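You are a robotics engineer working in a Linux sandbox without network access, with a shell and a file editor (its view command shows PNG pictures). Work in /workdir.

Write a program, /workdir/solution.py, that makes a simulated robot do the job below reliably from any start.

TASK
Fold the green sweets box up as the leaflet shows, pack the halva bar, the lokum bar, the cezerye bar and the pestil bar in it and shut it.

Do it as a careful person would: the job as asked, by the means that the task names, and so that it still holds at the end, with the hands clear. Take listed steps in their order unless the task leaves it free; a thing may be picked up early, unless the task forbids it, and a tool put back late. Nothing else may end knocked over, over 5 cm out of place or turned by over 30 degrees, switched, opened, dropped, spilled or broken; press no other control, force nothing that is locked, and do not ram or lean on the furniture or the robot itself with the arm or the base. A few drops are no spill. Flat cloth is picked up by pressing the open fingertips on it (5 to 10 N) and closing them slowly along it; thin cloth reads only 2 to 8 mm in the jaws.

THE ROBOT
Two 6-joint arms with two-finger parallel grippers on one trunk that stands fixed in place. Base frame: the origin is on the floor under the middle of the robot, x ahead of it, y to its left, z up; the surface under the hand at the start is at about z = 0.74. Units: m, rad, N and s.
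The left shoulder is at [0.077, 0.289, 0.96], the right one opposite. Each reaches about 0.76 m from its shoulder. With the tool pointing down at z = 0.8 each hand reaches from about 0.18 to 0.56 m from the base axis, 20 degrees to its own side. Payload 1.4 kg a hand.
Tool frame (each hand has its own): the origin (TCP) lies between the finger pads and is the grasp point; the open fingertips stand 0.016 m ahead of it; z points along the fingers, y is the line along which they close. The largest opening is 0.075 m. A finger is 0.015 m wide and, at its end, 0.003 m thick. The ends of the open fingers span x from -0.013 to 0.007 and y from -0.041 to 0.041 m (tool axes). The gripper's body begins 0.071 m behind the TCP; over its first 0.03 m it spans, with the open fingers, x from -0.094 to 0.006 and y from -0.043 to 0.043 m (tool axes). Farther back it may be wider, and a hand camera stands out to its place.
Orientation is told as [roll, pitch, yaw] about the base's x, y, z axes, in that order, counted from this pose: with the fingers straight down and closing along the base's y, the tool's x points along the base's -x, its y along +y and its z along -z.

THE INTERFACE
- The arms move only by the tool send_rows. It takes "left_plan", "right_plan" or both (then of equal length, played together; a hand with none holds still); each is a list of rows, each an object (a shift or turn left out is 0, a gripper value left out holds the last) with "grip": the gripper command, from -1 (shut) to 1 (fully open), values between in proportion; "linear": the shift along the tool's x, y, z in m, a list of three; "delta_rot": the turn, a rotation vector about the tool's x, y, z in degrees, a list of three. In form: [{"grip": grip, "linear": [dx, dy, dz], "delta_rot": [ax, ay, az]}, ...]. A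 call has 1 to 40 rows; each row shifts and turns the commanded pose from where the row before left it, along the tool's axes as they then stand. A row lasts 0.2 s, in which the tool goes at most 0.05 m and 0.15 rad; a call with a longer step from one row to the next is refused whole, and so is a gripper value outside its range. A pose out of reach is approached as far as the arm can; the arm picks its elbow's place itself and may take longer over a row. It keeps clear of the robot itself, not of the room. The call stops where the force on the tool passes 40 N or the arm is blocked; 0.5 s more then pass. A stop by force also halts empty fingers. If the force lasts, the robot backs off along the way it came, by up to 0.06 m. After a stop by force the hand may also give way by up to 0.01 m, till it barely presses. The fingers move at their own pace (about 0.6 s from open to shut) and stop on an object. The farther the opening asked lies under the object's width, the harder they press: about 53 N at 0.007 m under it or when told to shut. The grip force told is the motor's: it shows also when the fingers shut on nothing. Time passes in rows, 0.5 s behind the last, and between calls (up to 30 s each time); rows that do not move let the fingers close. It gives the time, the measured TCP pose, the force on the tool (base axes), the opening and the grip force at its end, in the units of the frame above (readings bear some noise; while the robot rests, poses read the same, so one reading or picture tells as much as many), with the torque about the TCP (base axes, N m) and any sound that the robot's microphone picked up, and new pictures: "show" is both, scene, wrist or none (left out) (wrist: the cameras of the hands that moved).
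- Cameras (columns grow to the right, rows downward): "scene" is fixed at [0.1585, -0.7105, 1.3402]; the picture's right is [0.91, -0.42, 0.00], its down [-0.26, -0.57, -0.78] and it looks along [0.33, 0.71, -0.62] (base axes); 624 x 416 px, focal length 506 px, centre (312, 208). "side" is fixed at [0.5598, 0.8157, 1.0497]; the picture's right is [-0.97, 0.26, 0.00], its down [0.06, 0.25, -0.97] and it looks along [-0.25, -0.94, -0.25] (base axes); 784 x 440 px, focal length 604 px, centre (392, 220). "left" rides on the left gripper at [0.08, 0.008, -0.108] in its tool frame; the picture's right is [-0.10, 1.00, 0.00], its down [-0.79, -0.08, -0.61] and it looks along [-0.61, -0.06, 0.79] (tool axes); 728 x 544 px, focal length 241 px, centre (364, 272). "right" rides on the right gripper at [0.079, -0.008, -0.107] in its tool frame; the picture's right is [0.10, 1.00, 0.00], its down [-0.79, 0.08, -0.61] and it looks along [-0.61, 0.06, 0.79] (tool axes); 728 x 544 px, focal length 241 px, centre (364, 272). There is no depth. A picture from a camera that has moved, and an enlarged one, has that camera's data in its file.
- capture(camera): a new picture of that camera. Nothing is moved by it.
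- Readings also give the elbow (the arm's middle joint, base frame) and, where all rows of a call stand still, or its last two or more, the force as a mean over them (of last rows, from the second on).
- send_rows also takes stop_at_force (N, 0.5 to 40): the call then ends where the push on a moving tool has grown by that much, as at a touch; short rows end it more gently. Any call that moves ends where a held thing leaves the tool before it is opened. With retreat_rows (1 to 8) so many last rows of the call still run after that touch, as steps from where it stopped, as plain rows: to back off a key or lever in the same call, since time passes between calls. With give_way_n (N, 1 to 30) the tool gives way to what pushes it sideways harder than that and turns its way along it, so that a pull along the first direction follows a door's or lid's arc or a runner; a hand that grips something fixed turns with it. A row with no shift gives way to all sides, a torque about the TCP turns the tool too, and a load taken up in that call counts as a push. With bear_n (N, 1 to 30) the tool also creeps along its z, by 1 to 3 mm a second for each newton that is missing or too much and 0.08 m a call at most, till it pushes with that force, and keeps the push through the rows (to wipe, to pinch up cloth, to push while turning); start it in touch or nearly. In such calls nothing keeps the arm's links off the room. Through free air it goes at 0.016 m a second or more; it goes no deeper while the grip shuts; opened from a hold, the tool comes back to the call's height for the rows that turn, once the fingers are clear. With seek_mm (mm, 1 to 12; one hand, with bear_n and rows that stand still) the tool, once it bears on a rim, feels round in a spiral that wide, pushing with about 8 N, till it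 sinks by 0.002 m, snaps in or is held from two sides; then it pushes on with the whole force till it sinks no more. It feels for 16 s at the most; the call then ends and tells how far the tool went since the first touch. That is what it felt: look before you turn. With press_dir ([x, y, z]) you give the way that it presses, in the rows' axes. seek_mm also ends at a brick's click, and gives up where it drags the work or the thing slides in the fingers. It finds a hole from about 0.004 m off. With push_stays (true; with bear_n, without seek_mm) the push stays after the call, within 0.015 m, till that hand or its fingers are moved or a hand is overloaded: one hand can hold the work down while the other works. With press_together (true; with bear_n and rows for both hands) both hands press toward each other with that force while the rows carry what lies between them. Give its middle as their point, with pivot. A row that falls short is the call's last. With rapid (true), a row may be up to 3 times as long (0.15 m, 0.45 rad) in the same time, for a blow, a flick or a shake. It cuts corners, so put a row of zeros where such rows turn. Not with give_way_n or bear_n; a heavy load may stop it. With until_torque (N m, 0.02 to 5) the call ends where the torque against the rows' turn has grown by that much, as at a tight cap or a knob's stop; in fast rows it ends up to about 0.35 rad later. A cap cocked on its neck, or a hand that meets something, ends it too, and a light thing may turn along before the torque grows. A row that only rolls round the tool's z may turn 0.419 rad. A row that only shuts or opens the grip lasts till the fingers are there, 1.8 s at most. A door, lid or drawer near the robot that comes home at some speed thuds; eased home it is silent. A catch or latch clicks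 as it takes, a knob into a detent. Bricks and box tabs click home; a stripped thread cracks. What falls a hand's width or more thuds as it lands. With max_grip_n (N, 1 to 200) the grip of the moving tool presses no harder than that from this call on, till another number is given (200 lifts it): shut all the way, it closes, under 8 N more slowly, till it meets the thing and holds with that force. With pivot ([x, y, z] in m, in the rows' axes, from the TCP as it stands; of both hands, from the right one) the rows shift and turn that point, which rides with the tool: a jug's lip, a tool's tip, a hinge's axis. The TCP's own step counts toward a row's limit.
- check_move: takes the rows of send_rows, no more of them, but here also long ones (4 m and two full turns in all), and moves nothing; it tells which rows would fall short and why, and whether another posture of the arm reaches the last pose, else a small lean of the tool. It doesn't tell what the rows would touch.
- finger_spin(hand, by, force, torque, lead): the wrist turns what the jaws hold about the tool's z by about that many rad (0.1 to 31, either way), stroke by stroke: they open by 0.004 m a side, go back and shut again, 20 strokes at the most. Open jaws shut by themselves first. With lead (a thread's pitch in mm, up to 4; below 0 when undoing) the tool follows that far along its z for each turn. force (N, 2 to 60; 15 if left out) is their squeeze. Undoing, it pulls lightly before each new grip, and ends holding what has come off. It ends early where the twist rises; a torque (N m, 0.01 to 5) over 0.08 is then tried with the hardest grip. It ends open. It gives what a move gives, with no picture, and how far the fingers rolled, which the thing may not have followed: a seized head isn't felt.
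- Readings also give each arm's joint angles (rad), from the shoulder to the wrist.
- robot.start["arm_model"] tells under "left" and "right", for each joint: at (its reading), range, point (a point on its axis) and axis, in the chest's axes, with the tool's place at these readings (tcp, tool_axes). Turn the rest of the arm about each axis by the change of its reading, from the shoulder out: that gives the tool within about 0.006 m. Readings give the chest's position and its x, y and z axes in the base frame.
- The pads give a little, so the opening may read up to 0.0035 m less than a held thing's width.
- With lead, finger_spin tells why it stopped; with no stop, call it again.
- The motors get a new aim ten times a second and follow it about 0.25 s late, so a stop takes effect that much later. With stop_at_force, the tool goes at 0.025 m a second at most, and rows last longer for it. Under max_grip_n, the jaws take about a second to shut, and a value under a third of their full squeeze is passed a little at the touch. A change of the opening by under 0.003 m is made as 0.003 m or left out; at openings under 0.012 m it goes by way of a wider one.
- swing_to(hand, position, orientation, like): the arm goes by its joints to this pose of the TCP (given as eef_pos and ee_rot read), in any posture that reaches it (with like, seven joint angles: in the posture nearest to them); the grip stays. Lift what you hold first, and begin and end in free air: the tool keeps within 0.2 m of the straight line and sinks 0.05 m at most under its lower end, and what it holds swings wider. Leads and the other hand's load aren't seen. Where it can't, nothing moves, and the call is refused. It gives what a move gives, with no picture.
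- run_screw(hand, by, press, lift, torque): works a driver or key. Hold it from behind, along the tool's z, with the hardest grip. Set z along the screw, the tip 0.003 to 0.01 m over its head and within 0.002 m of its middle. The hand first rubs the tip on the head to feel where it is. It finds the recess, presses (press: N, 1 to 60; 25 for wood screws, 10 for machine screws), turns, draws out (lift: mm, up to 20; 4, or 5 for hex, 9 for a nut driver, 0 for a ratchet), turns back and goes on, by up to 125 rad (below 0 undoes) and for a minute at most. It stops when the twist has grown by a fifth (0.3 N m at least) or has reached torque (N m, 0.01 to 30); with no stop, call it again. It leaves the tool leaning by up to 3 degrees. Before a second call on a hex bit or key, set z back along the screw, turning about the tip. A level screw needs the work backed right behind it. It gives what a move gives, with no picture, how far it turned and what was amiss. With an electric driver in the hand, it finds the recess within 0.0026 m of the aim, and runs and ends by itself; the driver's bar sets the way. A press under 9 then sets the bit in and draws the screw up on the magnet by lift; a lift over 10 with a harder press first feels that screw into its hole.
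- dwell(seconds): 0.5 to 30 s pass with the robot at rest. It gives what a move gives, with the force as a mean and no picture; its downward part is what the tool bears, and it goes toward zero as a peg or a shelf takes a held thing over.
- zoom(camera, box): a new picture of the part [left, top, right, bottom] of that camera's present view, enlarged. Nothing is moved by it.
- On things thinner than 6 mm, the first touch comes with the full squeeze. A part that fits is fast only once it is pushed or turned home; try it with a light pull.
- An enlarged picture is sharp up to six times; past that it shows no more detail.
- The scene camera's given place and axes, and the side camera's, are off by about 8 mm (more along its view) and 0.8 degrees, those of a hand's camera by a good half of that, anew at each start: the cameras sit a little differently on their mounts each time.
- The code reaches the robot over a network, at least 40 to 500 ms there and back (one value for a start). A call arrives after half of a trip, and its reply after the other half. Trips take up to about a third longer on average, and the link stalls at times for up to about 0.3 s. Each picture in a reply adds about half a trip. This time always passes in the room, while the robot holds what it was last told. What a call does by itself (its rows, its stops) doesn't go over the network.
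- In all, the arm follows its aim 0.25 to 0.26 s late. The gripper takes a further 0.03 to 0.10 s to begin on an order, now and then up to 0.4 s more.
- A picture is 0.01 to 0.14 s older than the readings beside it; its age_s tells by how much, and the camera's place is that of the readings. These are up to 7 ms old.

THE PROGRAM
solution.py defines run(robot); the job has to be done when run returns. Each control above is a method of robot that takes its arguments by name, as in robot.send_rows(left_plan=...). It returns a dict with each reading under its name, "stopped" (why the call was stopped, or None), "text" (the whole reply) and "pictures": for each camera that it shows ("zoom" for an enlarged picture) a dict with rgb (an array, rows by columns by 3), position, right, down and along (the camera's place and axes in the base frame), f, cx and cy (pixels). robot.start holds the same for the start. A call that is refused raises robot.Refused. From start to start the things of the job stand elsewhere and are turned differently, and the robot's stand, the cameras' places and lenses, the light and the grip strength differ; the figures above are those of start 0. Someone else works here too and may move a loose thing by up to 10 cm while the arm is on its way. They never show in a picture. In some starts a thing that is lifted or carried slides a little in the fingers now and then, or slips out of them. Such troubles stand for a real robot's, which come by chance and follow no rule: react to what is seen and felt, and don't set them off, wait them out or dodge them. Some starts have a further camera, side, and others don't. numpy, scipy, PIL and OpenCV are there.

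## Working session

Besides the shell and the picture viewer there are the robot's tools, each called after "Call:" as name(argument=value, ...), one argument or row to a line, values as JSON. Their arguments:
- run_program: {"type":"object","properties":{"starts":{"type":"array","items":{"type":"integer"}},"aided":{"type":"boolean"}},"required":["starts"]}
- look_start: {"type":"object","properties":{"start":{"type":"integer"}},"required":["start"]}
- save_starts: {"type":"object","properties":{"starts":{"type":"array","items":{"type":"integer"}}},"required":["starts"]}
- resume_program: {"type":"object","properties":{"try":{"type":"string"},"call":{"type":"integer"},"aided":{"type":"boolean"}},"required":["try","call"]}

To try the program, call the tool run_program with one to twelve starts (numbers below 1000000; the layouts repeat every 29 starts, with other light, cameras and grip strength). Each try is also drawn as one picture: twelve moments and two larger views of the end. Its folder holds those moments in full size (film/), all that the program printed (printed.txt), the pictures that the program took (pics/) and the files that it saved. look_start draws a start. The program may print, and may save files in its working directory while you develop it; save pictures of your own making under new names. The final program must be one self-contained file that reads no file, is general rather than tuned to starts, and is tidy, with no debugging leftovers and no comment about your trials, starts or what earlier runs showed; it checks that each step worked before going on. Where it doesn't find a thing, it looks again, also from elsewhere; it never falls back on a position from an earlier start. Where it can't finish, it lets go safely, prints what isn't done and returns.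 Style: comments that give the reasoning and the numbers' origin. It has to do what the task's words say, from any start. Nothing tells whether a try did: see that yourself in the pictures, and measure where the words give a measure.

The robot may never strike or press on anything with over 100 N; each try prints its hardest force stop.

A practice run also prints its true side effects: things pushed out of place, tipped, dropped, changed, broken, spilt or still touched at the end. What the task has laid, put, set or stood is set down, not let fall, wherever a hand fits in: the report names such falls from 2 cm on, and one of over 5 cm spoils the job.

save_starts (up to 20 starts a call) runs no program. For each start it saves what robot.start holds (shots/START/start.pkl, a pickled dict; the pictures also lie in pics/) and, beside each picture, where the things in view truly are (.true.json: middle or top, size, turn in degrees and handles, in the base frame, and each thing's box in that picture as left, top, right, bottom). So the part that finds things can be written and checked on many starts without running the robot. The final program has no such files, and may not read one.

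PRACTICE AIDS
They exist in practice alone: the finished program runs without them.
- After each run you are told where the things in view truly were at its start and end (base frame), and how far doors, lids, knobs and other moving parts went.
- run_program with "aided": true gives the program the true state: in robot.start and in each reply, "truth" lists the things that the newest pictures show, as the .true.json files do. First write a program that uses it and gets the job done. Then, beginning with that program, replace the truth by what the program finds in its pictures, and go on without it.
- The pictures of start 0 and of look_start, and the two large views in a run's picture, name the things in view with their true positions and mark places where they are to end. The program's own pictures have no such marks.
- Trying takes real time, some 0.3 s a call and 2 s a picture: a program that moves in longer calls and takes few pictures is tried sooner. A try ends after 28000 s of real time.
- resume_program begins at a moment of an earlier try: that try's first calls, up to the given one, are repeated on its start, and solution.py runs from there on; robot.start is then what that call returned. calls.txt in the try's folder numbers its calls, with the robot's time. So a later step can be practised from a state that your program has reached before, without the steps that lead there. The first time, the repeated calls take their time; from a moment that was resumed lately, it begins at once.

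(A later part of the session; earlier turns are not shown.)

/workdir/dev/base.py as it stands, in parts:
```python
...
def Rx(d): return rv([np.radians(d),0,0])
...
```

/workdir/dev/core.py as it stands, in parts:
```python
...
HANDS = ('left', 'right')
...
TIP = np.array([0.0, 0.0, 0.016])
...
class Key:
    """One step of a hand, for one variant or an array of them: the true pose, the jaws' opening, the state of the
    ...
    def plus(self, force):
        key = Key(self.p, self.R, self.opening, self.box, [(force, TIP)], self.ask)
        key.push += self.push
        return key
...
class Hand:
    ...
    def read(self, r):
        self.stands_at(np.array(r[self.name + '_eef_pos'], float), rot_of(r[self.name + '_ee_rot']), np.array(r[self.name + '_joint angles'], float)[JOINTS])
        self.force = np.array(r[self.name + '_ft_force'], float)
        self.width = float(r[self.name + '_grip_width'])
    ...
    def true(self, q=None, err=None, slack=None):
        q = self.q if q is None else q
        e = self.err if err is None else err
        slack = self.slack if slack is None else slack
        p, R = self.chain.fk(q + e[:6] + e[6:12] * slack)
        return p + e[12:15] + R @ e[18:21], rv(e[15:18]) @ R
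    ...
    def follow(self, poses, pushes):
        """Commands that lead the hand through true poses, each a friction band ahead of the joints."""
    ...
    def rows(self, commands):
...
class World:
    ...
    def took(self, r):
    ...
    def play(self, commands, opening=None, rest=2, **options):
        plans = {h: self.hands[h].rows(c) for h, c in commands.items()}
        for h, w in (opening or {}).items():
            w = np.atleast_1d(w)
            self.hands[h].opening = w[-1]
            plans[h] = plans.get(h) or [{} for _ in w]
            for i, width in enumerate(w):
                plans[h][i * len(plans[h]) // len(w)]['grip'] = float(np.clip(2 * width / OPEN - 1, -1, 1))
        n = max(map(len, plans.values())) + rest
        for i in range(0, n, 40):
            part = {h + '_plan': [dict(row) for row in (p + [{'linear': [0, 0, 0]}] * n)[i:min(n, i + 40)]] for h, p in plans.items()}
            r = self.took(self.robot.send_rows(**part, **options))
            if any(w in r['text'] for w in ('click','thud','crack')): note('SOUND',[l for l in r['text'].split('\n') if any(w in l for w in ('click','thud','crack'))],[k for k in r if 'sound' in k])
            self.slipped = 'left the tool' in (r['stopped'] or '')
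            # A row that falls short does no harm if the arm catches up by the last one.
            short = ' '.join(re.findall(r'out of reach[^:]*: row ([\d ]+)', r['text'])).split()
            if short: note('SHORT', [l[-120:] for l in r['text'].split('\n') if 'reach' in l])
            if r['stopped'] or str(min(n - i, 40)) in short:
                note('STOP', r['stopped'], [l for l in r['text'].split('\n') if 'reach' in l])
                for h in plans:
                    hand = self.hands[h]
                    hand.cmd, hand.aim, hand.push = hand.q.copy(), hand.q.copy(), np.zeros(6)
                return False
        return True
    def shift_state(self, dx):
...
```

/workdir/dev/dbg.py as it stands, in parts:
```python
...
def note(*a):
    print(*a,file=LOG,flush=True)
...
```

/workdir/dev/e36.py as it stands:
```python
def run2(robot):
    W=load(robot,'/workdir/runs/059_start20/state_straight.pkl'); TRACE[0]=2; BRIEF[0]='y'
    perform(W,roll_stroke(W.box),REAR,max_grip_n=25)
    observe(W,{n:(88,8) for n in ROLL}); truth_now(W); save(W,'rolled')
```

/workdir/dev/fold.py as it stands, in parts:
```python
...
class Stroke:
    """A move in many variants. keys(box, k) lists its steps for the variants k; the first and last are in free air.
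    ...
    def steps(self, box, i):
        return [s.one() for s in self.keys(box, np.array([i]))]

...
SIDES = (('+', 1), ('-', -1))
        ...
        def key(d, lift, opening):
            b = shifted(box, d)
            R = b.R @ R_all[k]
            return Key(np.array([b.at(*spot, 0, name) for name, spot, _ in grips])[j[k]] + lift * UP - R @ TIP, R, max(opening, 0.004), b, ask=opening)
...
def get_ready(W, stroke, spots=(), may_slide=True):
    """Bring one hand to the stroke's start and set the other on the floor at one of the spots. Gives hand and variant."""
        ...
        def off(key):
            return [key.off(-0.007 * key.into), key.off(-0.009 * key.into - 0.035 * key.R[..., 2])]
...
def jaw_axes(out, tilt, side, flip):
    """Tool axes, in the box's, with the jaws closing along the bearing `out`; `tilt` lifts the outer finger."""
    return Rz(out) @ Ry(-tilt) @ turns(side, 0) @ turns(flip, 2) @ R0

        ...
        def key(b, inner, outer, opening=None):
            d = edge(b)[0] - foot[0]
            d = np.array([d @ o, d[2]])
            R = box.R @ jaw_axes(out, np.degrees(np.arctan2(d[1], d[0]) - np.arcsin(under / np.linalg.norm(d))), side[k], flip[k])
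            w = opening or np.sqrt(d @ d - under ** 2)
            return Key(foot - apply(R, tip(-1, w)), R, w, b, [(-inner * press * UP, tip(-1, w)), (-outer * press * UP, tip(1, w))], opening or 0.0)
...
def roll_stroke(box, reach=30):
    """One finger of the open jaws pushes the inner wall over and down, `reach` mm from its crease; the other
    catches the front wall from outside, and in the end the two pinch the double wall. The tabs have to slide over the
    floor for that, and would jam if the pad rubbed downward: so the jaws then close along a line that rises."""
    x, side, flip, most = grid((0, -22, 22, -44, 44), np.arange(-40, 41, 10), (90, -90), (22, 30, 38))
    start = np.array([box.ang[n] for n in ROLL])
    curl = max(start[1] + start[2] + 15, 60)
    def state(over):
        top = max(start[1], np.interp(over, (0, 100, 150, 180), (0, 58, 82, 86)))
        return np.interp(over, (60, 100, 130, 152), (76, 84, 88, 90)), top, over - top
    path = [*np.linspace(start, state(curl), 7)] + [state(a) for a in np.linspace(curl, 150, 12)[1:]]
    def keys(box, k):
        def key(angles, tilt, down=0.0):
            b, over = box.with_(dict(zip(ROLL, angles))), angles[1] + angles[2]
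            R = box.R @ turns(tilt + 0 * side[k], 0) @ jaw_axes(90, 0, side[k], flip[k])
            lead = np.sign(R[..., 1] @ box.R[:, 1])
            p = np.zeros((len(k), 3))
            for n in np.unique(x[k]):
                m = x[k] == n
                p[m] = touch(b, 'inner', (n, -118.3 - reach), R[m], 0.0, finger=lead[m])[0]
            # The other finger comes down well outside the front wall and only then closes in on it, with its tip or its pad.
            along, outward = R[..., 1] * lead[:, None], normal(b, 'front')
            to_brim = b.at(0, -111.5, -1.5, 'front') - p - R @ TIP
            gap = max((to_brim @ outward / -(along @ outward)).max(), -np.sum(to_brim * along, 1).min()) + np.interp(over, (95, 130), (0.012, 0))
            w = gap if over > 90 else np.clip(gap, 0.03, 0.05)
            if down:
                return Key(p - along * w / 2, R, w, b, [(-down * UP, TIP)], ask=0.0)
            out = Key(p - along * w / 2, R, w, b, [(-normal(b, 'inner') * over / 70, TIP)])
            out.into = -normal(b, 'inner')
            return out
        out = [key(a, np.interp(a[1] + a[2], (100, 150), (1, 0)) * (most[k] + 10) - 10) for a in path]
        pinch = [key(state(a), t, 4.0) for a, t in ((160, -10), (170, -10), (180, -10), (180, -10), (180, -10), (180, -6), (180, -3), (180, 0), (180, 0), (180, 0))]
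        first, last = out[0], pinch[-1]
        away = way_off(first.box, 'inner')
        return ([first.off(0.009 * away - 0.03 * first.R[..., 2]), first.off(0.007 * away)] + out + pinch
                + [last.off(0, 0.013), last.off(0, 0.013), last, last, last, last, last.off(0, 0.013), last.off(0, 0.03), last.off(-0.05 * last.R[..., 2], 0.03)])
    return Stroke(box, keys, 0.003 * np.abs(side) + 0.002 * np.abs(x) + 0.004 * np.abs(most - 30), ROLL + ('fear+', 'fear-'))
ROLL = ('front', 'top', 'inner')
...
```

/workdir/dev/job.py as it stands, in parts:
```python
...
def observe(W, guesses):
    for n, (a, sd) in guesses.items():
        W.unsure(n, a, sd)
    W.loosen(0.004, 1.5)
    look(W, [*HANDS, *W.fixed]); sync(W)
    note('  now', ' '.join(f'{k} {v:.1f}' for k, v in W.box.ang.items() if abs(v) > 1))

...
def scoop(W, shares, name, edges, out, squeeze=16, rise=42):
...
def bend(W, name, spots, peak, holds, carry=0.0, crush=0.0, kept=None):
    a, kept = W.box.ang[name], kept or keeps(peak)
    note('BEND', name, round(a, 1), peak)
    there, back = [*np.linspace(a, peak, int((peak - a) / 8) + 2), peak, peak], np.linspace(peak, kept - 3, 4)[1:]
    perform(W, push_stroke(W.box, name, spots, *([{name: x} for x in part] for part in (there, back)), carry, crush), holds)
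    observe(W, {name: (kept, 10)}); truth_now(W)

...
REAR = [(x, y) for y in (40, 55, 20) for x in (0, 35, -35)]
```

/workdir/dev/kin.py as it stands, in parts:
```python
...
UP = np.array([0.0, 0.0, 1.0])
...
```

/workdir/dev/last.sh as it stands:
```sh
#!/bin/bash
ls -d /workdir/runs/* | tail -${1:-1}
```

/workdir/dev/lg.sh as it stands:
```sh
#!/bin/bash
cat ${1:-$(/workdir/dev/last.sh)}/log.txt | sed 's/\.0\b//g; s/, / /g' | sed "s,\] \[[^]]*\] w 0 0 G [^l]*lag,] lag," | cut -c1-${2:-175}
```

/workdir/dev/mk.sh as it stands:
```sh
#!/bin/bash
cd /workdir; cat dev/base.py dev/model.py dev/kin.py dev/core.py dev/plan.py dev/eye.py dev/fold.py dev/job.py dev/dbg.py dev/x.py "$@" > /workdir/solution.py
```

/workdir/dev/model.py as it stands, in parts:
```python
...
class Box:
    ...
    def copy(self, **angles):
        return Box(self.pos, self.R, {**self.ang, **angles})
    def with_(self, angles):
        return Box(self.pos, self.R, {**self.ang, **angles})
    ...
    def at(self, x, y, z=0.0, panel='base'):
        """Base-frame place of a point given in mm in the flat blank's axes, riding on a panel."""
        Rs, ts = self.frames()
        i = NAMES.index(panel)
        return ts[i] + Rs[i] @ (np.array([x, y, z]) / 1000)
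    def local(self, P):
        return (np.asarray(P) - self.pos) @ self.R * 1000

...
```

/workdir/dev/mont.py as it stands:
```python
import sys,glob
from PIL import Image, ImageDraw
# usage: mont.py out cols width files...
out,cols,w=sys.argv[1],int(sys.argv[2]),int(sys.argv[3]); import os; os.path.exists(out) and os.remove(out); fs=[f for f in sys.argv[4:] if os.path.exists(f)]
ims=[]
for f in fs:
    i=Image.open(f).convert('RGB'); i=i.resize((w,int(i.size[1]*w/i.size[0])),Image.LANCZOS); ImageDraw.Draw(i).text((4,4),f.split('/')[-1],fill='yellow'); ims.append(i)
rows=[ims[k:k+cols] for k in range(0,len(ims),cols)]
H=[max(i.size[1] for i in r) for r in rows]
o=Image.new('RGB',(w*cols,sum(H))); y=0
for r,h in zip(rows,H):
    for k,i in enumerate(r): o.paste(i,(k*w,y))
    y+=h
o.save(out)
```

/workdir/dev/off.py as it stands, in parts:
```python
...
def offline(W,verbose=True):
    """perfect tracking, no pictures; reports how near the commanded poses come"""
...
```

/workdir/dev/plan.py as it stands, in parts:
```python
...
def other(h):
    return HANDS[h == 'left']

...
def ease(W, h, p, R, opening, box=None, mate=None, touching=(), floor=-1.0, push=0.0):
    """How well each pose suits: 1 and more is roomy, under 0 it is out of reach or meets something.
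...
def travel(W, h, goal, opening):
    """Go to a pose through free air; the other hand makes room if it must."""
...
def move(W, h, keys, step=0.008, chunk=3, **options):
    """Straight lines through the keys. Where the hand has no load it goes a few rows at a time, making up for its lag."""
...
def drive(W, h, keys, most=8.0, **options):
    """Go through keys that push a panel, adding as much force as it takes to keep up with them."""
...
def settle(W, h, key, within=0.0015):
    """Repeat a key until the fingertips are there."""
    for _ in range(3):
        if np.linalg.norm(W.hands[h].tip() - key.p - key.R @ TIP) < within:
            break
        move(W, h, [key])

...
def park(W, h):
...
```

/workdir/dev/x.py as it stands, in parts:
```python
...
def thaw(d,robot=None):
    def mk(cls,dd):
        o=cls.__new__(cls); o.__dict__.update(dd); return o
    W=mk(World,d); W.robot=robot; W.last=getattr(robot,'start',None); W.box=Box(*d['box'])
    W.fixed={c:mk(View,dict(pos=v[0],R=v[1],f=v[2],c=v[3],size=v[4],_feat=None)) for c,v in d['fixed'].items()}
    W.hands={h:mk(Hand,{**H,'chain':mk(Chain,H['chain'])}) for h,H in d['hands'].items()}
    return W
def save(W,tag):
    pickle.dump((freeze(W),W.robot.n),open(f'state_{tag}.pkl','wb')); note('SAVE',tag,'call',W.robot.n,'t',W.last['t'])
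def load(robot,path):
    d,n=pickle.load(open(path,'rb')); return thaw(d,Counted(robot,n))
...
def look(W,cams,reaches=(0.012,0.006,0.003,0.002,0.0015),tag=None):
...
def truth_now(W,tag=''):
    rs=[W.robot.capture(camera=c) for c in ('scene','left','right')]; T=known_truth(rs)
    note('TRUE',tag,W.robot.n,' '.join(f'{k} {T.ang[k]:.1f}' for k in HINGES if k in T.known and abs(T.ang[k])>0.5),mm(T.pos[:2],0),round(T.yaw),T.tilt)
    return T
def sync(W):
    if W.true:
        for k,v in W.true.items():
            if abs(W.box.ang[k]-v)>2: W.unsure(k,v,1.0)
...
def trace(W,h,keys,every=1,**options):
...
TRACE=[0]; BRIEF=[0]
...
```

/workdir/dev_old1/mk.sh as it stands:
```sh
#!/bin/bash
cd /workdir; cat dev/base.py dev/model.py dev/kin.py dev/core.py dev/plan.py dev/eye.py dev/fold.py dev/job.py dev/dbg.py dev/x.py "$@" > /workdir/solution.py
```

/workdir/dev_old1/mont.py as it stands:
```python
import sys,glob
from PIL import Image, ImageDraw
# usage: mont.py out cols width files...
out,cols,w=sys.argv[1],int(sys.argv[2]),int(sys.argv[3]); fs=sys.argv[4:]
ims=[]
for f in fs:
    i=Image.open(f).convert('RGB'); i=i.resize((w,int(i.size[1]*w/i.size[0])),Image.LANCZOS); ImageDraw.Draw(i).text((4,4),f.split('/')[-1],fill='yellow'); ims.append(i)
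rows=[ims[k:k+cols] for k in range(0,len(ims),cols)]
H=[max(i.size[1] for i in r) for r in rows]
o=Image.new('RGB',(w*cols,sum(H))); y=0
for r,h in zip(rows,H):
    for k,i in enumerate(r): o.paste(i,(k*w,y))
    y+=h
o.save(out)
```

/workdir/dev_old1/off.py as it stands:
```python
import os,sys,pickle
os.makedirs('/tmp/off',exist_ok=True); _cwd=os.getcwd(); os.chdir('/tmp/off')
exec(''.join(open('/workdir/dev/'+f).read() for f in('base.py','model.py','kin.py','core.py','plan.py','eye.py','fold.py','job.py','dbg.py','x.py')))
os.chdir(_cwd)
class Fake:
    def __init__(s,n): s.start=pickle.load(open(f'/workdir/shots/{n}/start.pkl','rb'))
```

```bash
cd /workdir; dev/lg.sh | grep -v '^look\|  now'
```

```text
READY right 28 1.01
 s 1 [-155 45] [-126 62] w34 lag [0 1 0] P [0 0 0]  [-3 -2] 0
 s 3 [-137 50] [-108 67] w34 lag [-0 -1 -1] P [0 0 0] front 47 [-3 -2] 0
 s 5 [-120 56] [-88 75] w36 lag [-1 1 -1] P [0 1 0] front 61 top 36 fear+ 83 [-3 -2] 0
 s 7 [-104 53] [-65 75] w44 lag [-2 -0 -0] P [-0 1 -0] front 73 top 46 inner 6 fear+ 85 side- 76 fear- 84 [-3 -2] 0
 s 9 [-90 46] [-49 70] w47 lag [-2 -1 -2] P [-1 0 -1] front 83 top 50 inner 8 fear+ 88 side- 76 fear- 91 [-3 -2] 0
 s 11 [-82 37] [-38 63] w50 lag [-1 -2 -4] P [-1 -0 -2] front 89 top 55 inner 11 fear+ 97 fear- 102 [-3 -2] 0
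 s 13 [-78 28] [-34 54] w50 lag [-2 -2 -6] P [-2 -1 -3] front 91 top 62 inner 15 fear+ 100 side- 82 fear- 108 [-3 -2] 0
 s 15 [-76 25] [-38 36] w39 lag [-0 2 1] P [-2 -2 -4] front 87 top 95 inner 18 side+ 90 fear+ 90 side- 90 fear- 89 [-3 -2] 0
STOP stopped in row 3 (right hand): the held thing left the tool; the commanded pose is now the measured one []
 s 17 [-70 30] [-39 32] w31 lag [0 0 0] P [0 0 0] front 88 top 98 inner 27 side+ 90 fear+ 90 side- 90 fear- 90 [-3 -2] 0
 s 19 [-74 30] [-46 24] w29 lag [1 2 -4] P [-2 -2 -5] front 88 top 98 inner 46 side+ 90 fear+ 90 side- 90 fear- 90 [-3 -3] 0
 s 21 [-71 28] [-51 24] w20 lag [-1 -2 -8] P [0 0 -4] front 90 top 90 inner 68 side+ 89 fear+ 90 side- 89 fear- 90 [-3 -3] 0
 s 23 [-70 27] [-51 24] w19 lag [-0 -5 -9] P [0 0 -4] front 90 top 90 inner 68 side+ 89 fear+ 90 side- 89 fear- 90 [-3 -3] 0
 s 25 [-68 26] [-50 25] w18 lag [0 -5 -10] P [0 0 -4] front 90 top 90 inner 69 side+ 89 fear+ 90 side- 89 fear- 90 [-3 -3] 0
 s 27 [-68 26] [-53 26] w15 lag [1 -3 -11] P [0 0 -4] front 89 top 87 inner 75 side+ 89 fear+ 90 side- 89 fear- 90 [-3 -3] 0
 s 29 [-68 26] [-53 26] w15 lag [1 -3 -11] P [0 0 -4] front 89 top 87 inner 76 side+ 89 fear+ 90 side- 89 fear- 90 [-3 -3] 0
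 s 31 [-68 26] [-54 26] w15 lag [1 -2 -10] P [0 0 0] front 89 top 87 inner 76 side+ 89 fear+ 90 side- 89 fear- 90 [-3 -3] 0
 s 33 [-68 25] [-54 26] w15 lag [1 -2 -10] P [0 0 -4] front 89 top 86 inner 76 side+ 89 fear+ 90 side- 89 fear- 90 [-3 -3] 0
 s 35 [-68 25] [-54 26] w15 lag [1 -2 -10] P [0 0 -4] front 89 top 86 inner 76 side+ 89 fear+ 90 side- 89 fear- 90 [-3 -3] 0
 s 37 [-73 18] [-43 19] w30 lag [-2 -5 -2] P [0 0 0] front 88 top 86 inner 65 side+ 89 fear+ 89 side- 89 fear- 89 [-3 -3] 0
TRUE  597 front 51.9 top 56.3 inner 44 fear+ 82.7 bear+ 80.1 side- 79.1 fear- 79.1 bear- 79.7 [353 -81] -19 0
SAVE rolled call 597 t 708
```

```bash
cd /workdir/dev; python3 - <<'E'
s=open('fold.py').read()
s=s.replace("np.linspace(curl, 150, 12)[1:]]","np.linspace(curl, 158, 14)[1:]]")
s=s.replace("np.interp(over, (0, 100, 150, 180), (0, 58, 82, 86)))","np.interp(over, (0, 100, 130, 158, 168, 180), (0, 68, 88, 88, 75, 68)))")
s=s.replace("np.interp(over, (95, 130), (0.012, 0))","np.interp(over, (100, 128), (0.012, 0))")
i=s.index("        out = [key(a, np.interp(a[1]"); j=s.index("        first, last = out[0], pinch[-1]")
s=s[:i]+'''        def tilt(angles):
            """Both pads stick, so the outer one has to stay at one height on the front wall."""
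            _, y, z = box.local(box.with_(dict(zip(ROLL, angles))).at(0, -118.3 - reach, -1.5, 'inner'))
            return np.minimum(most[k], np.degrees(np.arctan2(z - 21, y + 68)))
        out = [key(a, tilt(a)) for a in path]
        pinch = [key(state(a), t, 2.0) for a, t in ((163, -10), (170, -10), (176, -10), (180, -10), (180, -8), (180, -5), (180, -2), (180, 0), (180, 0), (180, 0))]
'''+s[j:]
s=s.replace("[last.off(0, 0.013), last.off(0, 0.013), last, last, last, last, last.off(0, 0.013), last.off(0, 0.03),","[last.off(0, 0.015), last.off(0, 0.015), last, last, last, last, last.off(0, 0.015), last.off(0, 0.03),")
open('fold.py','w').write(s)
E
./mk.sh dev/e36.py
```

```text
(no output)
```

Call:
resume_program(
  try="059_start20",
  call=503,
  aided=true,
)

```text
start 20: the program ran to its end; ended at 711 s after 98 calls; force stops 0; side effects: none; picture: runs/061_start20/film.png
truly, at the start (base frame, m): green sweets box middle [0.354, -0.071, 0.741], turned 0.0 degrees; halva bar middle [0.273, 0.258, 0.749], turned -1.0 degrees; green sweets box inside top [0.354, -0.069, 0.743], turned 0.0 degrees; lokum bar middle [0.446, 0.293, 0.749], turned 77.0 degrees; cezerye bar middle [0.25, -0.302, 0.749], turned -4.0 degrees; pestil bar middle [0.401, -0.289, 0.749], turned -174.0 degrees; green sweets box inner wall middle [0.354, -0.212, 0.741], turned to 0.0 degrees (shut 90.0, open 0.0); green sweets box wall top middle [0.354, -0.186, 0.741], turned to -0.0 degrees (shut 90.0, open 0.0); green sweets box front wall middle [0.354, -0.16, 0.741], turned to -0.0 degrees (shut 90.0, open 0.0); green sweets box left front ear middle [0.235, -0.163, 0.741], turned to -0.0 degrees (shut 90.0, open 0.0); green sweets box left lid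 wing middle [0.245, 0.105, 0.741], turned to 0.0 degrees (shut 90.0, open 0.0); green sweets box left back ear middle [0.235, 0.018, 0.741], turned to 0.0 degrees (shut 90.0, open 0.0); green sweets box lid middle [0.354, 0.102, 0.741], turned to -0.0 degrees (shut 90.0, open 0.0); green sweets box back wall middle [0.354, 0.018, 0.741], turned to -0.0 degrees (shut 90.0, open 0.0); green sweets box right front ear middle [0.473, -0.163, 0.741], turned to -0.0 degrees (shut 90.0, open 0.0); green sweets box left side middle [0.235, -0.071, 0.741], turned to 0.0 degrees (shut 90.0, open 0.0)
truly, at the end (base frame, m): green sweets box middle [0.353, -0.084, 0.742], turned -18.0 degrees; halva bar middle [0.273, 0.258, 0.749], turned -1.0 degrees; green sweets box inside top [0.353, -0.083, 0.743], turned -18.0 degrees; lokum bar middle [0.446, 0.293, 0.749], turned 77.0 degrees; cezerye bar middle [0.25, -0.302, 0.749], turned -4.0 degrees; pestil bar middle [0.401, -0.289, 0.749], turned -174.0 degrees; green sweets box back wall middle [0.381, 0.0, 0.742], turned to -0.0 degrees (shut 90.0, open 0.0); green sweets box inner wall middle [0.331, -0.151, 0.789], turned to 60.9 degrees (shut 90.0, open 0.0); green sweets box wall top middle [0.324, -0.172, 0.781], turned to 53.5 degrees (shut 90.0, open 0.0); green sweets box left back ear middle [0.304, 0.003, 0.766], turned to 79.6 degrees (shut 90.0, open 0.0); green sweets box front wall middle [0.328, -0.161, 0.76], turned to 53.1 degrees (shut 90.0, open 0.0); green sweets box right back ear middle [0.444, -0.043, 0.766], turned to 80.0 degrees (shut 90.0, open 0.0); green sweets box right front ear middle [0.398, -0.169, 0.766], turned to 83.8 degrees (shut 90.0, open 0.0); green sweets box left front ear middle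 [0.265, -0.125, 0.766], turned to 83.8 degrees (shut 90.0, open 0.0); green sweets box lid middle [0.407, 0.08, 0.742], turned to 0.0 degrees (shut 90.0, open 0.0); green sweets box left side middle [0.259, -0.054, 0.764], turned to 85.2 degrees (shut 90.0, open 0.0)
truly, parts that move: green sweets box inner wall turns from 90 (shut) to 0 (open) degrees: 0 at the start, 0 to 110.2 on the way, 60.9 at the end; green sweets box wall top turns from 90 (shut) to 0 (open) degrees: -0 at the start, -0 to 97.9 on the way, 53.5 at the end; green sweets box front wall turns from 90 (shut) to 0 (open) degrees: -0 at the start, -0 to 91.2 on the way, 53.1 at the end; green sweets box left front ear turns from 90 (shut) to 0 (open) degrees: -0 at the start, -0 to 107.1 on the way, 83.8 at the end; green sweets box left lid wing turns from 90 (shut) to 0 (open) degrees: 0 at the start, 0 to 0 on the way, 0 at the end; green sweets box left back ear turns from 90 (shut) to 0 (open) degrees: 0 at the start, 0 to 79.8 on the way, 79.6 at the end; green sweets box lid turns from 90 (shut) to 0 (open) degrees: -0 at the start, -0.1 to 0.3 on the way, 0 at the end; green sweets box back wall turns from 90 (shut) to 0 (open) degrees: -0 at the start, -0 to 1.8 on the way, -0 at the end
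```

```bash
cd /workdir; dev/lg.sh | grep -v '^look\|  now' | tail -20
```

```text
 s 9 [-90 46] [-48 70] w48 lag [-1 -1 -2] P [-0 1 -1] front 83 top 50 inner 8 fear+ 89 side- 76 fear- 92 [-3 -2] 0
 s 11 [-81 38] [-39 63] w48 lag [-1 -3 -4] P [-1 -0 -2] front 89 top 54 inner 10 fear+ 97 fear- 102 [-3 -2] 0
 s 13 [-79 28] [-34 54] w52 lag [-2 -2 -5] P [-1 -1 -3] front 91 top 64 inner 14 fear+ 99 side- 82 fear- 107 [-3 -2] 0
 s 15 [-75 19] [-34 42] w47 lag [-1 -0 -3] P [-1 -2 -4] front 91 top 82 inner 16 side+ 88 fear+ 97 side- 90 fear- 106 [-3 -2] 0
STOP stopped in row 3 (right hand): the held thing left the tool; the commanded pose is now the measured one []
 s 17 [-70 23] [-36 32] w35 lag [-0 -0 0] P [0 0 0] front 88 top 97 inner 23 side+ 90 fear+ 90 side- 90 fear- 90 [-3 -2] 0
STOP stopped in row 3 (right hand): the held thing left the tool; the commanded pose is now the measured one []
 s 19 [-71 23] [-44 24] w27 lag [2 3 -2] P [-2 -3 -5] front 89 top 98 inner 42 side+ 90 fear+ 90 side- 90 fear- 90 [-4 -2] 0
 s 21 [-81 20] [-56 16] w26 lag [8 9 2] P [-0 -2 -4] front 89 top 97 inner 61 fear+ 90 side- 90 fear- 90 [-8 -10] 0
 s 23 [-75 24] [-54 20] w22 lag [4 2 -3] P [0 0 -2] front 91 top 85 inner 76 fear+ 92 side- 89 fear- 92 [-7 -8] 2
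 s 25 [-75 23] [-58 20] w17 lag [3 1 -3] P [0 0 -2] front 91 top 71 inner 99 fear+ 92 side- 89 fear- 92 [-6 -7] 1
 s 27 [-69 18] [-60 18] w10 lag [4 0 -0] P [0 0 -2] front 90 top 70 inner 110 side+ 90 fear+ 90 side- 89 fear- 90 [-7 -4] 0
 s 29 [-69 18] [-60 18] w9 lag [4 1 -0] P [0 0 -2] front 90 top 70 inner 110 fear+ 90 side- 89 fear- 90 [-6 -5] 0
 s 31 [-69 18] [-60 18] w9 lag [4 1 -0] P [0 0 -2] front 90 top 70 inner 110 fear+ 90 side- 89 fear- 90 [-6 -5] 0
 s 33 [-72 17] [-56 17] w15 lag [2 1 1] P [0 0 0] front 89 top 74 inner 96 fear+ 90 side- 88 fear- 90 [-4 -6] 0
 s 35 [-69 17] [-60 17] w9 lag [1 1 1] P [0 0 -2] front 90 top 71 inner 110 fear+ 90 side- 88 fear- 90 [-2 -5] 0
 s 37 [-69 17] [-60 17] w9 lag [1 1 1] P [0 0 -2] front 90 top 71 inner 110 fear+ 90 side- 88 fear- 90 [-2 -5] 0
 s 39 [-77 18] [-47 18] w30 lag [-1 -2 -0] P [0 0 0] front 87 top 69 inner 78 fear+ 89 side- 88 fear- 89 [-1 -10] 0
TRUE  601 front 53.1 top 53.5 inner 60.9 fear+ 83.8 bear+ 80 side- 85.2 fear- 83.8 bear- 79.6 [353 -84] -18 0
SAVE rolled call 601 t 709.8
```

```bash
cd /workdir/dev; python3 - <<'E'
s=open('fold.py').read()
i=s.index("            if down:\n"); j=s.index("            out = Key(p - along * w / 2, R, w, b, [(-normal")
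s=s[:i]+'''            if over > 122:
                return Key(p - along * w / 2, R, w, b, [(-down * UP, TIP)], ask=w if over < 160 else 0.0)
'''+s[j:]
s=s.replace("def key(angles, tilt, down=0.0):","def key(angles, tilt, down=5.0):")
i=s.index("                + [last.off(0, 0.015)"); j=s.index("    return Stroke(box, keys, 0.003 * np.abs(side) + 0.002 * np.abs(x)")
s=s[:i]+"                + [last.off(0, 0.03), last.off(-0.05 * last.R[..., 2], 0.03)])\n"+s[j:]
open('fold.py','w').write(s)
s=open('core.py').read()
s=s.replace("note('STOP', r['stopped'], [l for l in r['text'].split('\\n') if 'reach' in l])","note('STOP', r['stopped'] and r['stopped'][:70], [r[h + '_ft_force'] for h in HANDS])")
open('core.py','w').write(s)
E
cat > e37.py <<'E'
def run2(robot):
    W=load(robot,'/workdir/runs/059_start20/state_straight.pkl'); BRIEF[0]='y'
    st=roll_stroke(W.box); h,i=get_ready(W,st,REAR); look(W,[h]); sync(W); ks=st.steps(W.box,i); g=other(h)
    move(W,h,ks[:2],max_grip_n=25); settle(W,h,ks[1]); note('holder',W.hands[g].force)
    n=2+sum(k.into is not None for k in ks)
    drive(W,h,ks[2:n]); TRACE[0]=3; trace(W,h,ks[n:-2]); note('holder',W.hands[g].force); save(W,'pinched')
    TRACE[0]=1; last=ks[-3]
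    trace(W,h,[last]*2,max_grip_n=8)
    trace(W,h,[last.plus(-f*UP) for f in (4,8,12,16)],max_grip_n=12)
    trace(W,h,[last.plus(-f*UP) for f in (16,20,24)],max_grip_n=20)
    trace(W,h,[last]+ks[-2:])
    observe(W,{n:(88,8) for n in ROLL}); truth_now(W); save(W,'rolled')
E
./mk.sh dev/e37.py
```

```text
(no output)
```

Call:
resume_program(
  try="059_start20",
  call=503,
  aided=true,
)

```text
start 20: the program ran to its end; ended at 710 s after 88 calls; force stops 0; side effects: gb box is still touched; picture: runs/062_start20/film.png
truly, at the start (base frame, m): green sweets box middle [0.354, -0.071, 0.741], turned 0.0 degrees; halva bar middle [0.273, 0.258, 0.749], turned -1.0 degrees; green sweets box inside top [0.354, -0.069, 0.743], turned 0.0 degrees; lokum bar middle [0.446, 0.293, 0.749], turned 77.0 degrees; cezerye bar middle [0.25, -0.302, 0.749], turned -4.0 degrees; pestil bar middle [0.401, -0.289, 0.749], turned -174.0 degrees; green sweets box inner wall middle [0.354, -0.212, 0.741], turned to 0.0 degrees (shut 90.0, open 0.0); green sweets box wall top middle [0.354, -0.186, 0.741], turned to -0.0 degrees (shut 90.0, open 0.0); green sweets box front wall middle [0.354, -0.16, 0.741], turned to -0.0 degrees (shut 90.0, open 0.0); green sweets box left front ear middle [0.235, -0.163, 0.741], turned to -0.0 degrees (shut 90.0, open 0.0); green sweets box left lid wing middle [0.245, 0.105, 0.741], turned to 0.0 degrees (shut 90.0, open 0.0); green sweets box left back ear middle [0.235, 0.018, 0.741], turned to 0.0 degrees (shut 90.0, open 0.0); green sweets box lid middle [0.354, 0.102, 0.741], turned to -0.0 degrees (shut 90.0, open 0.0); green sweets box back wall middle [0.354, 0.018, 0.741], turned to -0.0 degrees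 (shut 90.0, open 0.0); green sweets box right front ear middle [0.473, -0.163, 0.741], turned to -0.0 degrees (shut 90.0, open 0.0); green sweets box left side middle [0.235, -0.071, 0.741], turned to 0.0 degrees (shut 90.0, open 0.0)
truly, at the end (base frame, m): green sweets box middle [0.354, -0.075, 0.741], turned -18.0 degrees; halva bar middle [0.273, 0.258, 0.749], turned -1.0 degrees; green sweets box inside top [0.355, -0.074, 0.743], turned -18.0 degrees; lokum bar middle [0.446, 0.293, 0.749], turned 77.0 degrees; cezerye bar middle [0.25, -0.302, 0.749], turned -4.0 degrees; pestil bar middle [0.401, -0.289, 0.749], turned -174.0 degrees; green sweets box back wall middle [0.382, 0.01, 0.741], turned to -0.0 degrees (shut 90.0, open 0.0); green sweets box wall top middle [0.335, -0.136, 0.787], turned to 79.9 degrees (shut 90.0, open 0.0); green sweets box inner wall middle [0.336, -0.132, 0.766], turned to 99.1 degrees (shut 90.0, open 0.0); green sweets box front wall middle [0.334, -0.139, 0.764], turned to 89.4 degrees (shut 90.0, open 0.0); green sweets box left back ear middle [0.307, 0.011, 0.764], turned to 79.7 degrees (shut 90.0, open 0.0); green sweets box right back ear middle [0.444, -0.033, 0.764], turned to 80.1 degrees (shut 90.0, open 0.0); green sweets box left front ear middle [0.27, -0.114, 0.765], turned to 89.6 degrees (shut 90.0, open 0.0); green sweets box lid middle [0.407, 0.09, 0.742], turned to 0.0 degrees (shut 90.0, open 0.0); green sweets box left side middle [0.262, -0.045, 0.764], turned to 88.7 degrees (shut 90.0, open 0.0); green sweets box right side middle [0.447, -0.105, 0.764], turned to 88.7 degrees (shut 90.0, open 0.0)
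truly, parts that move: green sweets box inner wall turns from 90 (shut) to 0 (open) degrees: 0 at the start, 0 to 109.4 on the way, 99.1 at the end; green sweets box wall top turns from 90 (shut) to 0 (open) degrees: -0 at the start, -0 to 97.9 on the way, 79.9 at the end; green sweets box front wall turns from 90 (shut) to 0 (open) degrees: -0 at the start, -0 to 91.3 on the way, 89.4 at the end; green sweets box left front ear turns from 90 (shut) to 0 (open) degrees: -0 at the start, -0 to 108.8 on the way, 89.6 at the end; green sweets box left lid wing turns from 90 (shut) to 0 (open) degrees: 0 at the start, 0 to 0 on the way, 0 at the end; green sweets box left back ear turns from 90 (shut) to 0 (open) degrees: 0 at the start, 0 to 79.8 on the way, 79.7 at the end; green sweets box lid turns from 90 (shut) to 0 (open) degrees: -0 at the start, -0.1 to -0 on the way, 0 at the end; green sweets box back wall turns from 90 (shut) to 0 (open) degrees: -0 at the start, -0 to 1 on the way, -0 at the end
```

```bash
cd /workdir; dev/lg.sh | grep -v '^look\|  now' | sed 's/ side+.*\] / /; s/ fear+.*\] / /' | tail -30
```

```text
READY right 28 1.02
holder [-0.7  2.5 15.2]
STOP stopped in row 3 (right hand): the held thing left the tool; the comma [[-0.6 2.2 4.8] [0 0.3 2]]
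 s 2 [-69 22] [-42 23] w27 lag [-2 1 -1] P [0 0 -5] front 88 top 98 inner 43 0
 s 5 [-70 24] [-48 21] w22 lag [-0 -2 -3] P [0 0 -2] front 91 top 91 inner 67 1
 s 8 [-70 23] [-48 20] w22 lag [-2 -6 -3] P [0 0 -2] front 91 top 90 inner 68 0
 s 11 [-66 20] [-57 20] w9 lag [-1 -2 -2] P [0 0 -2] front 90 top 71 inner 109 0
 s 14 [-66 20] [-57 20] w9 lag [-1 -2 -3] P [0 0 -2] front 90 top 71 inner 109 0
holder [1.5 0.1 0.5]
SAVE pinched call 557 t 692.5
 s 15 [-66 20] [-57 20] w9 lag [-1 -2 -2] P [0 0 -2] front 90 top 71 inner 109 0
 s 16 [-66 20] [-57 20] w9 lag [-1 -2 -2] P [0 0 -2] front 90 top 71 inner 109 0
 s 17 [-66 19] [-57 20] w9 lag [-1 -1 -2] P [0 0 -6] front 90 top 71 inner 109 0
 s 18 [-67 19] [-58 19] w9 lag [-1 -1 -1] P [0 0 -10] front 90 top 75 inner 105 0
 s 19 [-67 18] [-58 18] w9 lag [-1 -1 -1] P [0 0 -14] front 90 top 77 inner 103 0
SOUND ['heard: click click'] []
 s 20 [-68 18] [-58 18] w9 lag [-1 -1 -0] P [0 0 -18] front 90 top 80 inner 100 0
 s 21 [-68 17] [-58 18] w9 lag [-1 -1 -0] P [0 0 -18] front 90 top 80 inner 100 0
 s 22 [-68 17] [-58 17] w9 lag [-1 -0 0] P [0 0 -22] front 90 top 80 inner 100 0
 s 23 [-68 17] [-59 17] w9 lag [-1 -0 1] P [0 0 -26] front 90 top 80 inner 100 0
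 s 24 [-67 19] [-58 19] w9 lag [-1 -1 -2] P [0 0 -2] front 90 top 80 inner 100 0
 s 25 [-78 19] [-48 19] w30 lag [-1 -1 -1] P [0 0 0] front 89 top 80 inner 99 0
 s 26 [-79 68] [-48 68] w30 lag [-1 0 -0] P [0 0 0] front 89 top 80 inner 99 0
TRUE  591 front 89.4 top 79.9 inner 99.1 -18 0
SAVE rolled call 591 t 709.1
```

```bash
cd /workdir/dev; python3 - <<'E'
s=open('core.py').read()
s=s.replace("""                for h in plans:
                    hand = self.hands[h]
                    hand.cmd, hand.aim, hand.push = hand.q.copy(), hand.q.copy(), np.zeros(6)
                return False
""","""                # A stop makes the measured poses the commanded ones, so a hand that holds the box down has to press anew.
                for h, hand in self.hands.items():
                    if r['stopped'] or h in plans:
                        push, hand.cmd, hand.aim, hand.push = hand.push, hand.q.copy(), hand.q.copy(), np.zeros(6)
                        if hand.holds and h not in plans and self.slipped:
                            self.took(self.robot.send_rows(**{h + '_plan': hand.rows(hand.follow([hand.true()] * 2, [push / 2, push]))}))
                return False
""")
open('core.py','w').write(s)
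E
cat > e38.py <<'E'
def run2(robot):
    W=load(robot,'/workdir/runs/062_start20/state_rolled.pkl'); BRIEF[0]='y'; TRACE[0]=1
    h='right'; park(W,'left'); look(W,[h]); sync(W)
    b=W.box; R=b.R@jaw_axes(90,0,np.array([0]),np.array([0]))[0]
    best=max(((ease(W,h,(b.at(0,-62.5,47.5)-Q@TIP)[None],Q[None],0.0,touching=ROLL)[0],n,Q) for n,Q in enumerate(b.R@jaw_axes(90,0,np.array([0,0,15,15,-15,-15]),np.array([0,180]*3)))),key=lambda o:o[0])
    R=best[2]; note(best[:2]); k=Key(b.at(0,-62.0,47.5)-R@TIP,R,0.0)
    travel(W,h,(k.p+0.03*UP,R),0.0); look(W,[h]); sync(W); k=Key(W.box.at(0,-62.0,47.5)-R@TIP,R,0.0)
    move(W,h,[k.off(0.004*UP)]); settle(W,h,k.off(0.004*UP))
    trace(W,h,[k.plus(-f*UP) for f in (3,8,14,20,26,10,2)]+[k.off(0.03*UP)])
    truth_now(W)
    b=W.box; R=b.R@Rx(-35)@jaw_axes(90,0,np.array([0]),np.array([-90]))[0]
    save(W,'pressed')
E
./mk.sh dev/e38.py
```

```text
(no output)
```

Call:
resume_program(
  try="062_start20",
  call=591,
  aided=true,
)

```text
start 20: the program ran to its end; ended at 736 s after 30 calls; force stops 0; side effects: none; picture: runs/063_start20/film.png
truly, at the start (base frame, m): green sweets box middle [0.354, -0.071, 0.741], turned 0.0 degrees; halva bar middle [0.273, 0.258, 0.749], turned -1.0 degrees; green sweets box inside top [0.354, -0.069, 0.743], turned 0.0 degrees; lokum bar middle [0.446, 0.293, 0.749], turned 77.0 degrees; cezerye bar middle [0.25, -0.302, 0.749], turned -4.0 degrees; pestil bar middle [0.401, -0.289, 0.749], turned -174.0 degrees; green sweets box inner wall middle [0.354, -0.212, 0.741], turned to 0.0 degrees (shut 90.0, open 0.0); green sweets box wall top middle [0.354, -0.186, 0.741], turned to -0.0 degrees (shut 90.0, open 0.0); green sweets box front wall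 middle [0.354, -0.16, 0.741], turned to -0.0 degrees (shut 90.0, open 0.0); green sweets box left front ear middle [0.235, -0.163, 0.741], turned to -0.0 degrees (shut 90.0, open 0.0); green sweets box left lid wing middle [0.245, 0.105, 0.741], turned to 0.0 degrees (shut 90.0, open 0.0); green sweets box left back ear middle [0.235, 0.018, 0.741], turned to 0.0 degrees (shut 90.0, open 0.0); green sweets box lid middle [0.354, 0.102, 0.741], turned to -0.0 degrees (shut 90.0, open 0.0); green sweets box back wall middle [0.354, 0.018, 0.741], turned to -0.0 degrees (shut 90.0, open 0.0); green sweets box right front ear middle [0.473, -0.163, 0.741], turned to -0.0 degrees (shut 90.0, open 0.0); green sweets box left side middle [0.235, -0.071, 0.741], turned to 0.0 degrees (shut 90.0, open 0.0)
truly, at the end (base frame, m): green sweets box middle [0.354, -0.075, 0.742], turned -18.0 degrees; halva bar middle [0.273, 0.258, 0.749], turned -1.0 degrees; green sweets box inside top [0.355, -0.074, 0.743], turned -18.0 degrees; lokum bar middle [0.446, 0.293, 0.749], turned 77.0 degrees; cezerye bar middle [0.25, -0.302, 0.749], turned -4.0 degrees; pestil bar middle [0.401, -0.289, 0.749], turned -174.0 degrees; green sweets box wall top middle [0.335, -0.136, 0.787], turned to 89.9 degrees (shut 90.0, open 0.0); green sweets box inner wall middle [0.336, -0.132, 0.764], turned to 89.2 degrees (shut 90.0, open 0.0); green sweets box front wall middle [0.334, -0.139, 0.764], turned to 89.3 degrees (shut 90.0, open 0.0); green sweets box left front ear middle [0.27, -0.115, 0.764], turned to 89.6 degrees (shut 90.0, open 0.0); green sweets box right side middle [0.446, -0.105, 0.764], turned to 89.2 degrees (shut 90.0, open 0.0); green sweets box left side middle [0.262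, -0.045, 0.764], turned to 89.2 degrees (shut 90.0, open 0.0); green sweets box right back ear middle [0.443, -0.033, 0.764], turned to 80.1 degrees (shut 90.0, open 0.0); green sweets box left back ear middle [0.307, 0.011, 0.764], turned to 79.7 degrees (shut 90.0, open 0.0); green sweets box back wall middle [0.382, 0.01, 0.742], turned to -0.0 degrees (shut 90.0, open 0.0); green sweets box left lid wing middle [0.305, 0.126, 0.742], turned to 0.0 degrees (shut 90.0, open 0.0)
truly, parts that move: green sweets box inner wall turns from 90 (shut) to 0 (open) degrees: 0 at the start, 0 to 109.4 on the way, 89.2 at the end; green sweets box wall top turns from 90 (shut) to 0 (open) degrees: -0 at the start, -0 to 97.9 on the way, 89.9 at the end; green sweets box front wall turns from 90 (shut) to 0 (open) degrees: -0 at the start, -0 to 91.3 on the way, 89.3 at the end; green sweets box left front ear turns from 90 (shut) to 0 (open) degrees: -0 at the start, -0 to 108.8 on the way, 89.6 at the end; green sweets box left lid wing turns from 90 (shut) to 0 (open) degrees: 0 at the start, 0 to 0 on the way, 0 at the end; green sweets box left back ear turns from 90 (shut) to 0 (open) degrees: 0 at the start, 0 to 79.8 on the way, 79.7 at the end; green sweets box lid turns from 90 (shut) to 0 (open) degrees: -0 at the start, -0.1 to -0 on the way, 0 at the end; green sweets box back wall turns from 90 (shut) to 0 (open) degrees: -0 at the start, -0 to 1 on the way, -0 at the end
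```

```bash
cd /workdir; dev/lg.sh | grep -v '  now' | tail -30; d=$(dev/last.sh); python3 dev/mont.py /tmp/m.png 2 640 $d/s_004.png $(ls $d/pics/*right.png | tail -1)
```

```text
look 595 right (187 200) off [4 1 2] 0 
(np.float64(1.21) 0)
look 598 right (151 167) off [3 1 2] 0 
 s 0 [-62 49] w0 lag [0 -1 -2] P [0 0 -3]  [-3 -2] 0
 s 1 [-62 49] w0 lag [1 -1 -1] P [0 0 -8]  [-3 -2] 0
 s 2 [-61 48] w0 lag [1 -1 -1] P [0 0 -14]  [-3 -2] 0
 s 3 [-61 47] w0 lag [1 -1 1] P [0 0 -20] top 89 inner 90 [-3 -2] 0
 s 4 [-62 46] w0 lag [2 -0 2] P [0 0 -26] top 90 inner 89 [-3 -2] 0
 s 5 [-61 47] w0 lag [0 -1 -0] P [0 0 -10] top 90 inner 89 [-3 -2] 0
 s 6 [-61 48] w0 lag [0 -1 -0] P [0 0 -2] top 90 inner 89 [-3 -2] 0
 s 7 [-63 76] w0 lag [0 1 2] P [0 0 0] top 90 inner 89 [-3 -2] 0
TRUE  621 front 89.3 top 89.9 inner 89.2 side+ 89.2 fear+ 89.6 bear+ 80.1 side- 89.2 fear- 89.6 bear- 79.7 [354 -75] -18 0
SAVE pressed call 621 t 735.7
```

View /tmp/m.png

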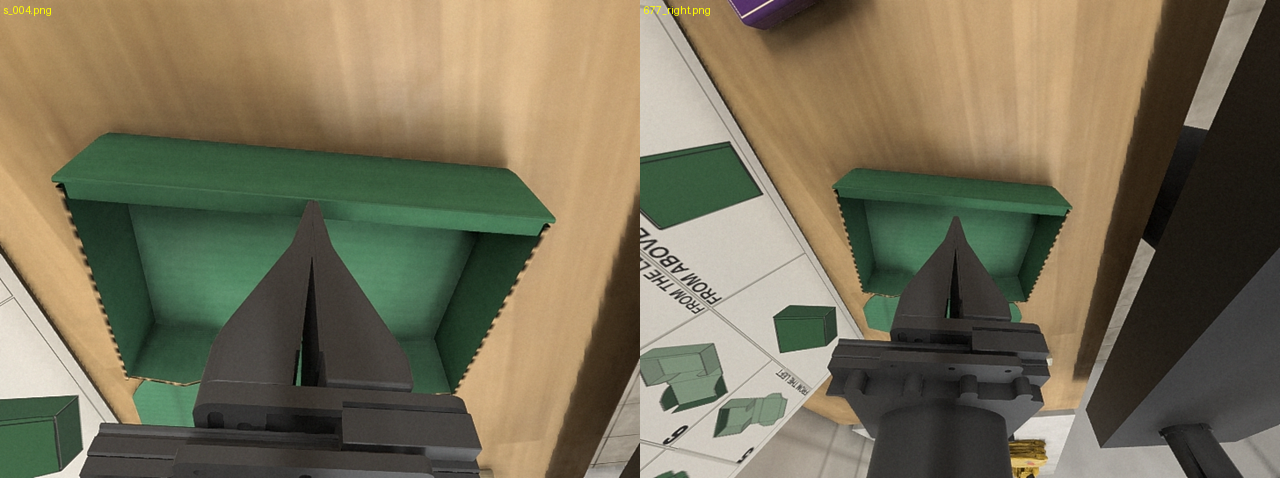

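```bash
cd /workdir/dev; cat > e39.py <<'E'
LID=[(x,y) for y in (150,170,130) for x in (0,30,-30)]
def run2(robot):
    W=load(robot,'/workdir/runs/063_start20/state_pressed.pkl') if not isinstance(robot,World) else robot
    scoop(W,{'flap':1},'flap',[(x,271) for x in (0,30,-30,55,-55)],90)
    bend(W,'flap',[(x,262) for x in (0,30,-30,55,-55)],176,LID,4,6); save(W,'flap')
    for t,s in SIDES:
        scoop(W,{'wing'+t:1},'wing'+t,[(s*129.1,y) for y in (185,170,200)],90-90*s)
        bend(W,'wing'+t,[(s*120,y) for y in (185,170,200)],165,LID,4); save(W,'wing'+t)
E
./mk.sh dev/e39.py; cat > /tmp/t.py <<'E'
exec(open('/workdir/dev/off.py').read())
exec(open('/workdir/dev/e39.py').read())
W=offline(thaw(pickle.load(open('/workdir/runs/063_start20/state_pressed.pkl','rb'))[0]))
t0=time.time(); run2(W); print(W.stat,time.time()-t0)
E
python3 /tmp/t.py 2>&1 | grep -v now | tail -20
```

```text
SCOOP flap
READY left 11 1.15
BEND flap 13.7 176
READY left 610 0.86
SCOOP wing+
READY left 12 0.64
   NEAR left row 1 of 22 -3.5 trunk 50.5
BEND wing+ 13.6 165
SLIDE 0.27 [-0.005  0.001 36.125]
READY right 81 1.18
READY left 96 0.82
SCOOP wing-
SLIDE -9 [  0.006  -0.003 -20.306]
READY left 64 1.18
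READY left 8 1.01
BEND wing- 13.6 165
SLIDE 0.54 [ 0.029 -0.008 -5.411]
READY right 63 1.21
READY left 1579 0.78
{'calls': 179, 'rows': 772, 'looks': 48, 'arm': np.float64(-0.003545961362445192), 'trunk': np.float64(0.01392442700632949)} 33.99472403526306
```

Call:
resume_program(
  try="063_start20",
  call=621,
  aided=true,
)

```text
start 20: the program ran to its end; ended at 805 s after 57 calls; force stops 0; side effects: none; picture: runs/064_start20/film.png
truly, at the start (base frame, m): green sweets box middle [0.354, -0.071, 0.741], turned 0.0 degrees; halva bar middle [0.273, 0.258, 0.749], turned -1.0 degrees; green sweets box inside top [0.354, -0.069, 0.743], turned 0.0 degrees; lokum bar middle [0.446, 0.293, 0.749], turned 77.0 degrees; cezerye bar middle [0.25, -0.302, 0.749], turned -4.0 degrees; pestil bar middle [0.401, -0.289, 0.749], turned -174.0 degrees; green sweets box inner wall middle [0.354, -0.212, 0.741], turned to 0.0 degrees (shut 90.0, open 0.0); green sweets box wall top middle [0.354, -0.186, 0.741], turned to -0.0 degrees (shut 90.0, open 0.0); green sweets box front wall middle [0.354, -0.16, 0.741], turned to -0.0 degrees (shut 90.0, open 0.0); green sweets box left front ear middle [0.235, -0.163, 0.741], turned to -0.0 degrees (shut 90.0, open 0.0); green sweets box left lid wing middle [0.245, 0.105, 0.741], turned to 0.0 degrees (shut 90.0, open 0.0); green sweets box left back ear middle [0.235, 0.018, 0.741], turned to 0.0 degrees (shut 90.0, open 0.0); green sweets box lid middle [0.354, 0.102, 0.741], turned to -0.0 degrees (shut 90.0, open 0.0); green sweets box back wall middle [0.354, 0.018, 0.741], turned to -0.0 degrees (shut 90.0, open 0.0); green sweets box right front ear middle [0.473, -0.163, 0.741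], turned to -0.0 degrees (shut 90.0, open 0.0); green sweets box left side middle [0.235, -0.071, 0.741], turned to 0.0 degrees (shut 90.0, open 0.0)
truly, at the end (base frame, m): green sweets box middle [0.354, -0.082, 0.742], turned -18.0 degrees; halva bar middle [0.273, 0.258, 0.749], turned -1.0 degrees; green sweets box inside top [0.354, -0.081, 0.743], turned -18.0 degrees; lokum bar middle [0.446, 0.293, 0.749], turned 77.0 degrees; cezerye bar middle [0.25, -0.302, 0.749], turned -4.0 degrees; pestil bar middle [0.401, -0.289, 0.749], turned -174.0 degrees; green sweets box wall top middle [0.334, -0.143, 0.787], turned to 89.9 degrees (shut 90.0, open 0.0); green sweets box inner wall middle [0.335, -0.139, 0.764], turned to 89.2 degrees (shut 90.0, open 0.0); green sweets box front wall middle [0.333, -0.146, 0.764], turned to 89.3 degrees (shut 90.0, open 0.0); green sweets box lid flap middle [0.433, 0.157, 0.747], turned to 17.6 degrees (shut 90.0, open 0.0); green sweets box lid middle [0.408, 0.082, 0.741], turned to 0.0 degrees (shut 90.0, open 0.0); green sweets box right side middle [0.446, -0.113, 0.764], turned to 89.2 degrees (shut 90.0, open 0.0); green sweets box left side middle [0.262, -0.052, 0.764], turned to 89.2 degrees (shut 90.0, open 0.0); green sweets box right lid wing middle [0.512, 0.051, 0.742], turned to 0.2 degrees (shut 90.0, open 0.0); green sweets box right back ear middle [0.443, -0.041, 0.764], turned to 80.0 degrees (shut 90.0, open 0.0); green sweets box left back ear middle [0.307, 0.005, 0.764], turned to 79.7 degrees (shut 90.0, open 0.0)
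truly, parts that move: green sweets box inner wall turns from 90 (shut) to 0 (open) degrees: 0 at the start, 0 to 99.1 on the way, 89.2 at the end; green sweets box wall top turns from 90 (shut) to 0 (open) degrees: -0 at the start, -0 to 89.9 on the way, 89.9 at the end; green sweets box front wall turns from 90 (shut) to 0 (open) degrees: -0 at the start, -0 to 89.6 on the way, 89.3 at the end; green sweets box left front ear turns from 90 (shut) to 0 (open) degrees: -0 at the start, -0 to 89.6 on the way, 89.6 at the end; green sweets box left lid wing turns from 90 (shut) to 0 (open) degrees: 0 at the start, 0 to 0.1 on the way, 0.1 at the end; green sweets box left back ear turns from 90 (shut) to 0 (open) degrees: 0 at the start, 0 to 79.7 on the way, 79.7 at the end; green sweets box lid turns from 90 (shut) to 0 (open) degrees: -0 at the start, -1.4 to -0 on the way, 0 at the end; green sweets box back wall turns from 90 (shut) to 0 (open) degrees: -0 at the start, -0 to -0 on the way, -0 at the end
```

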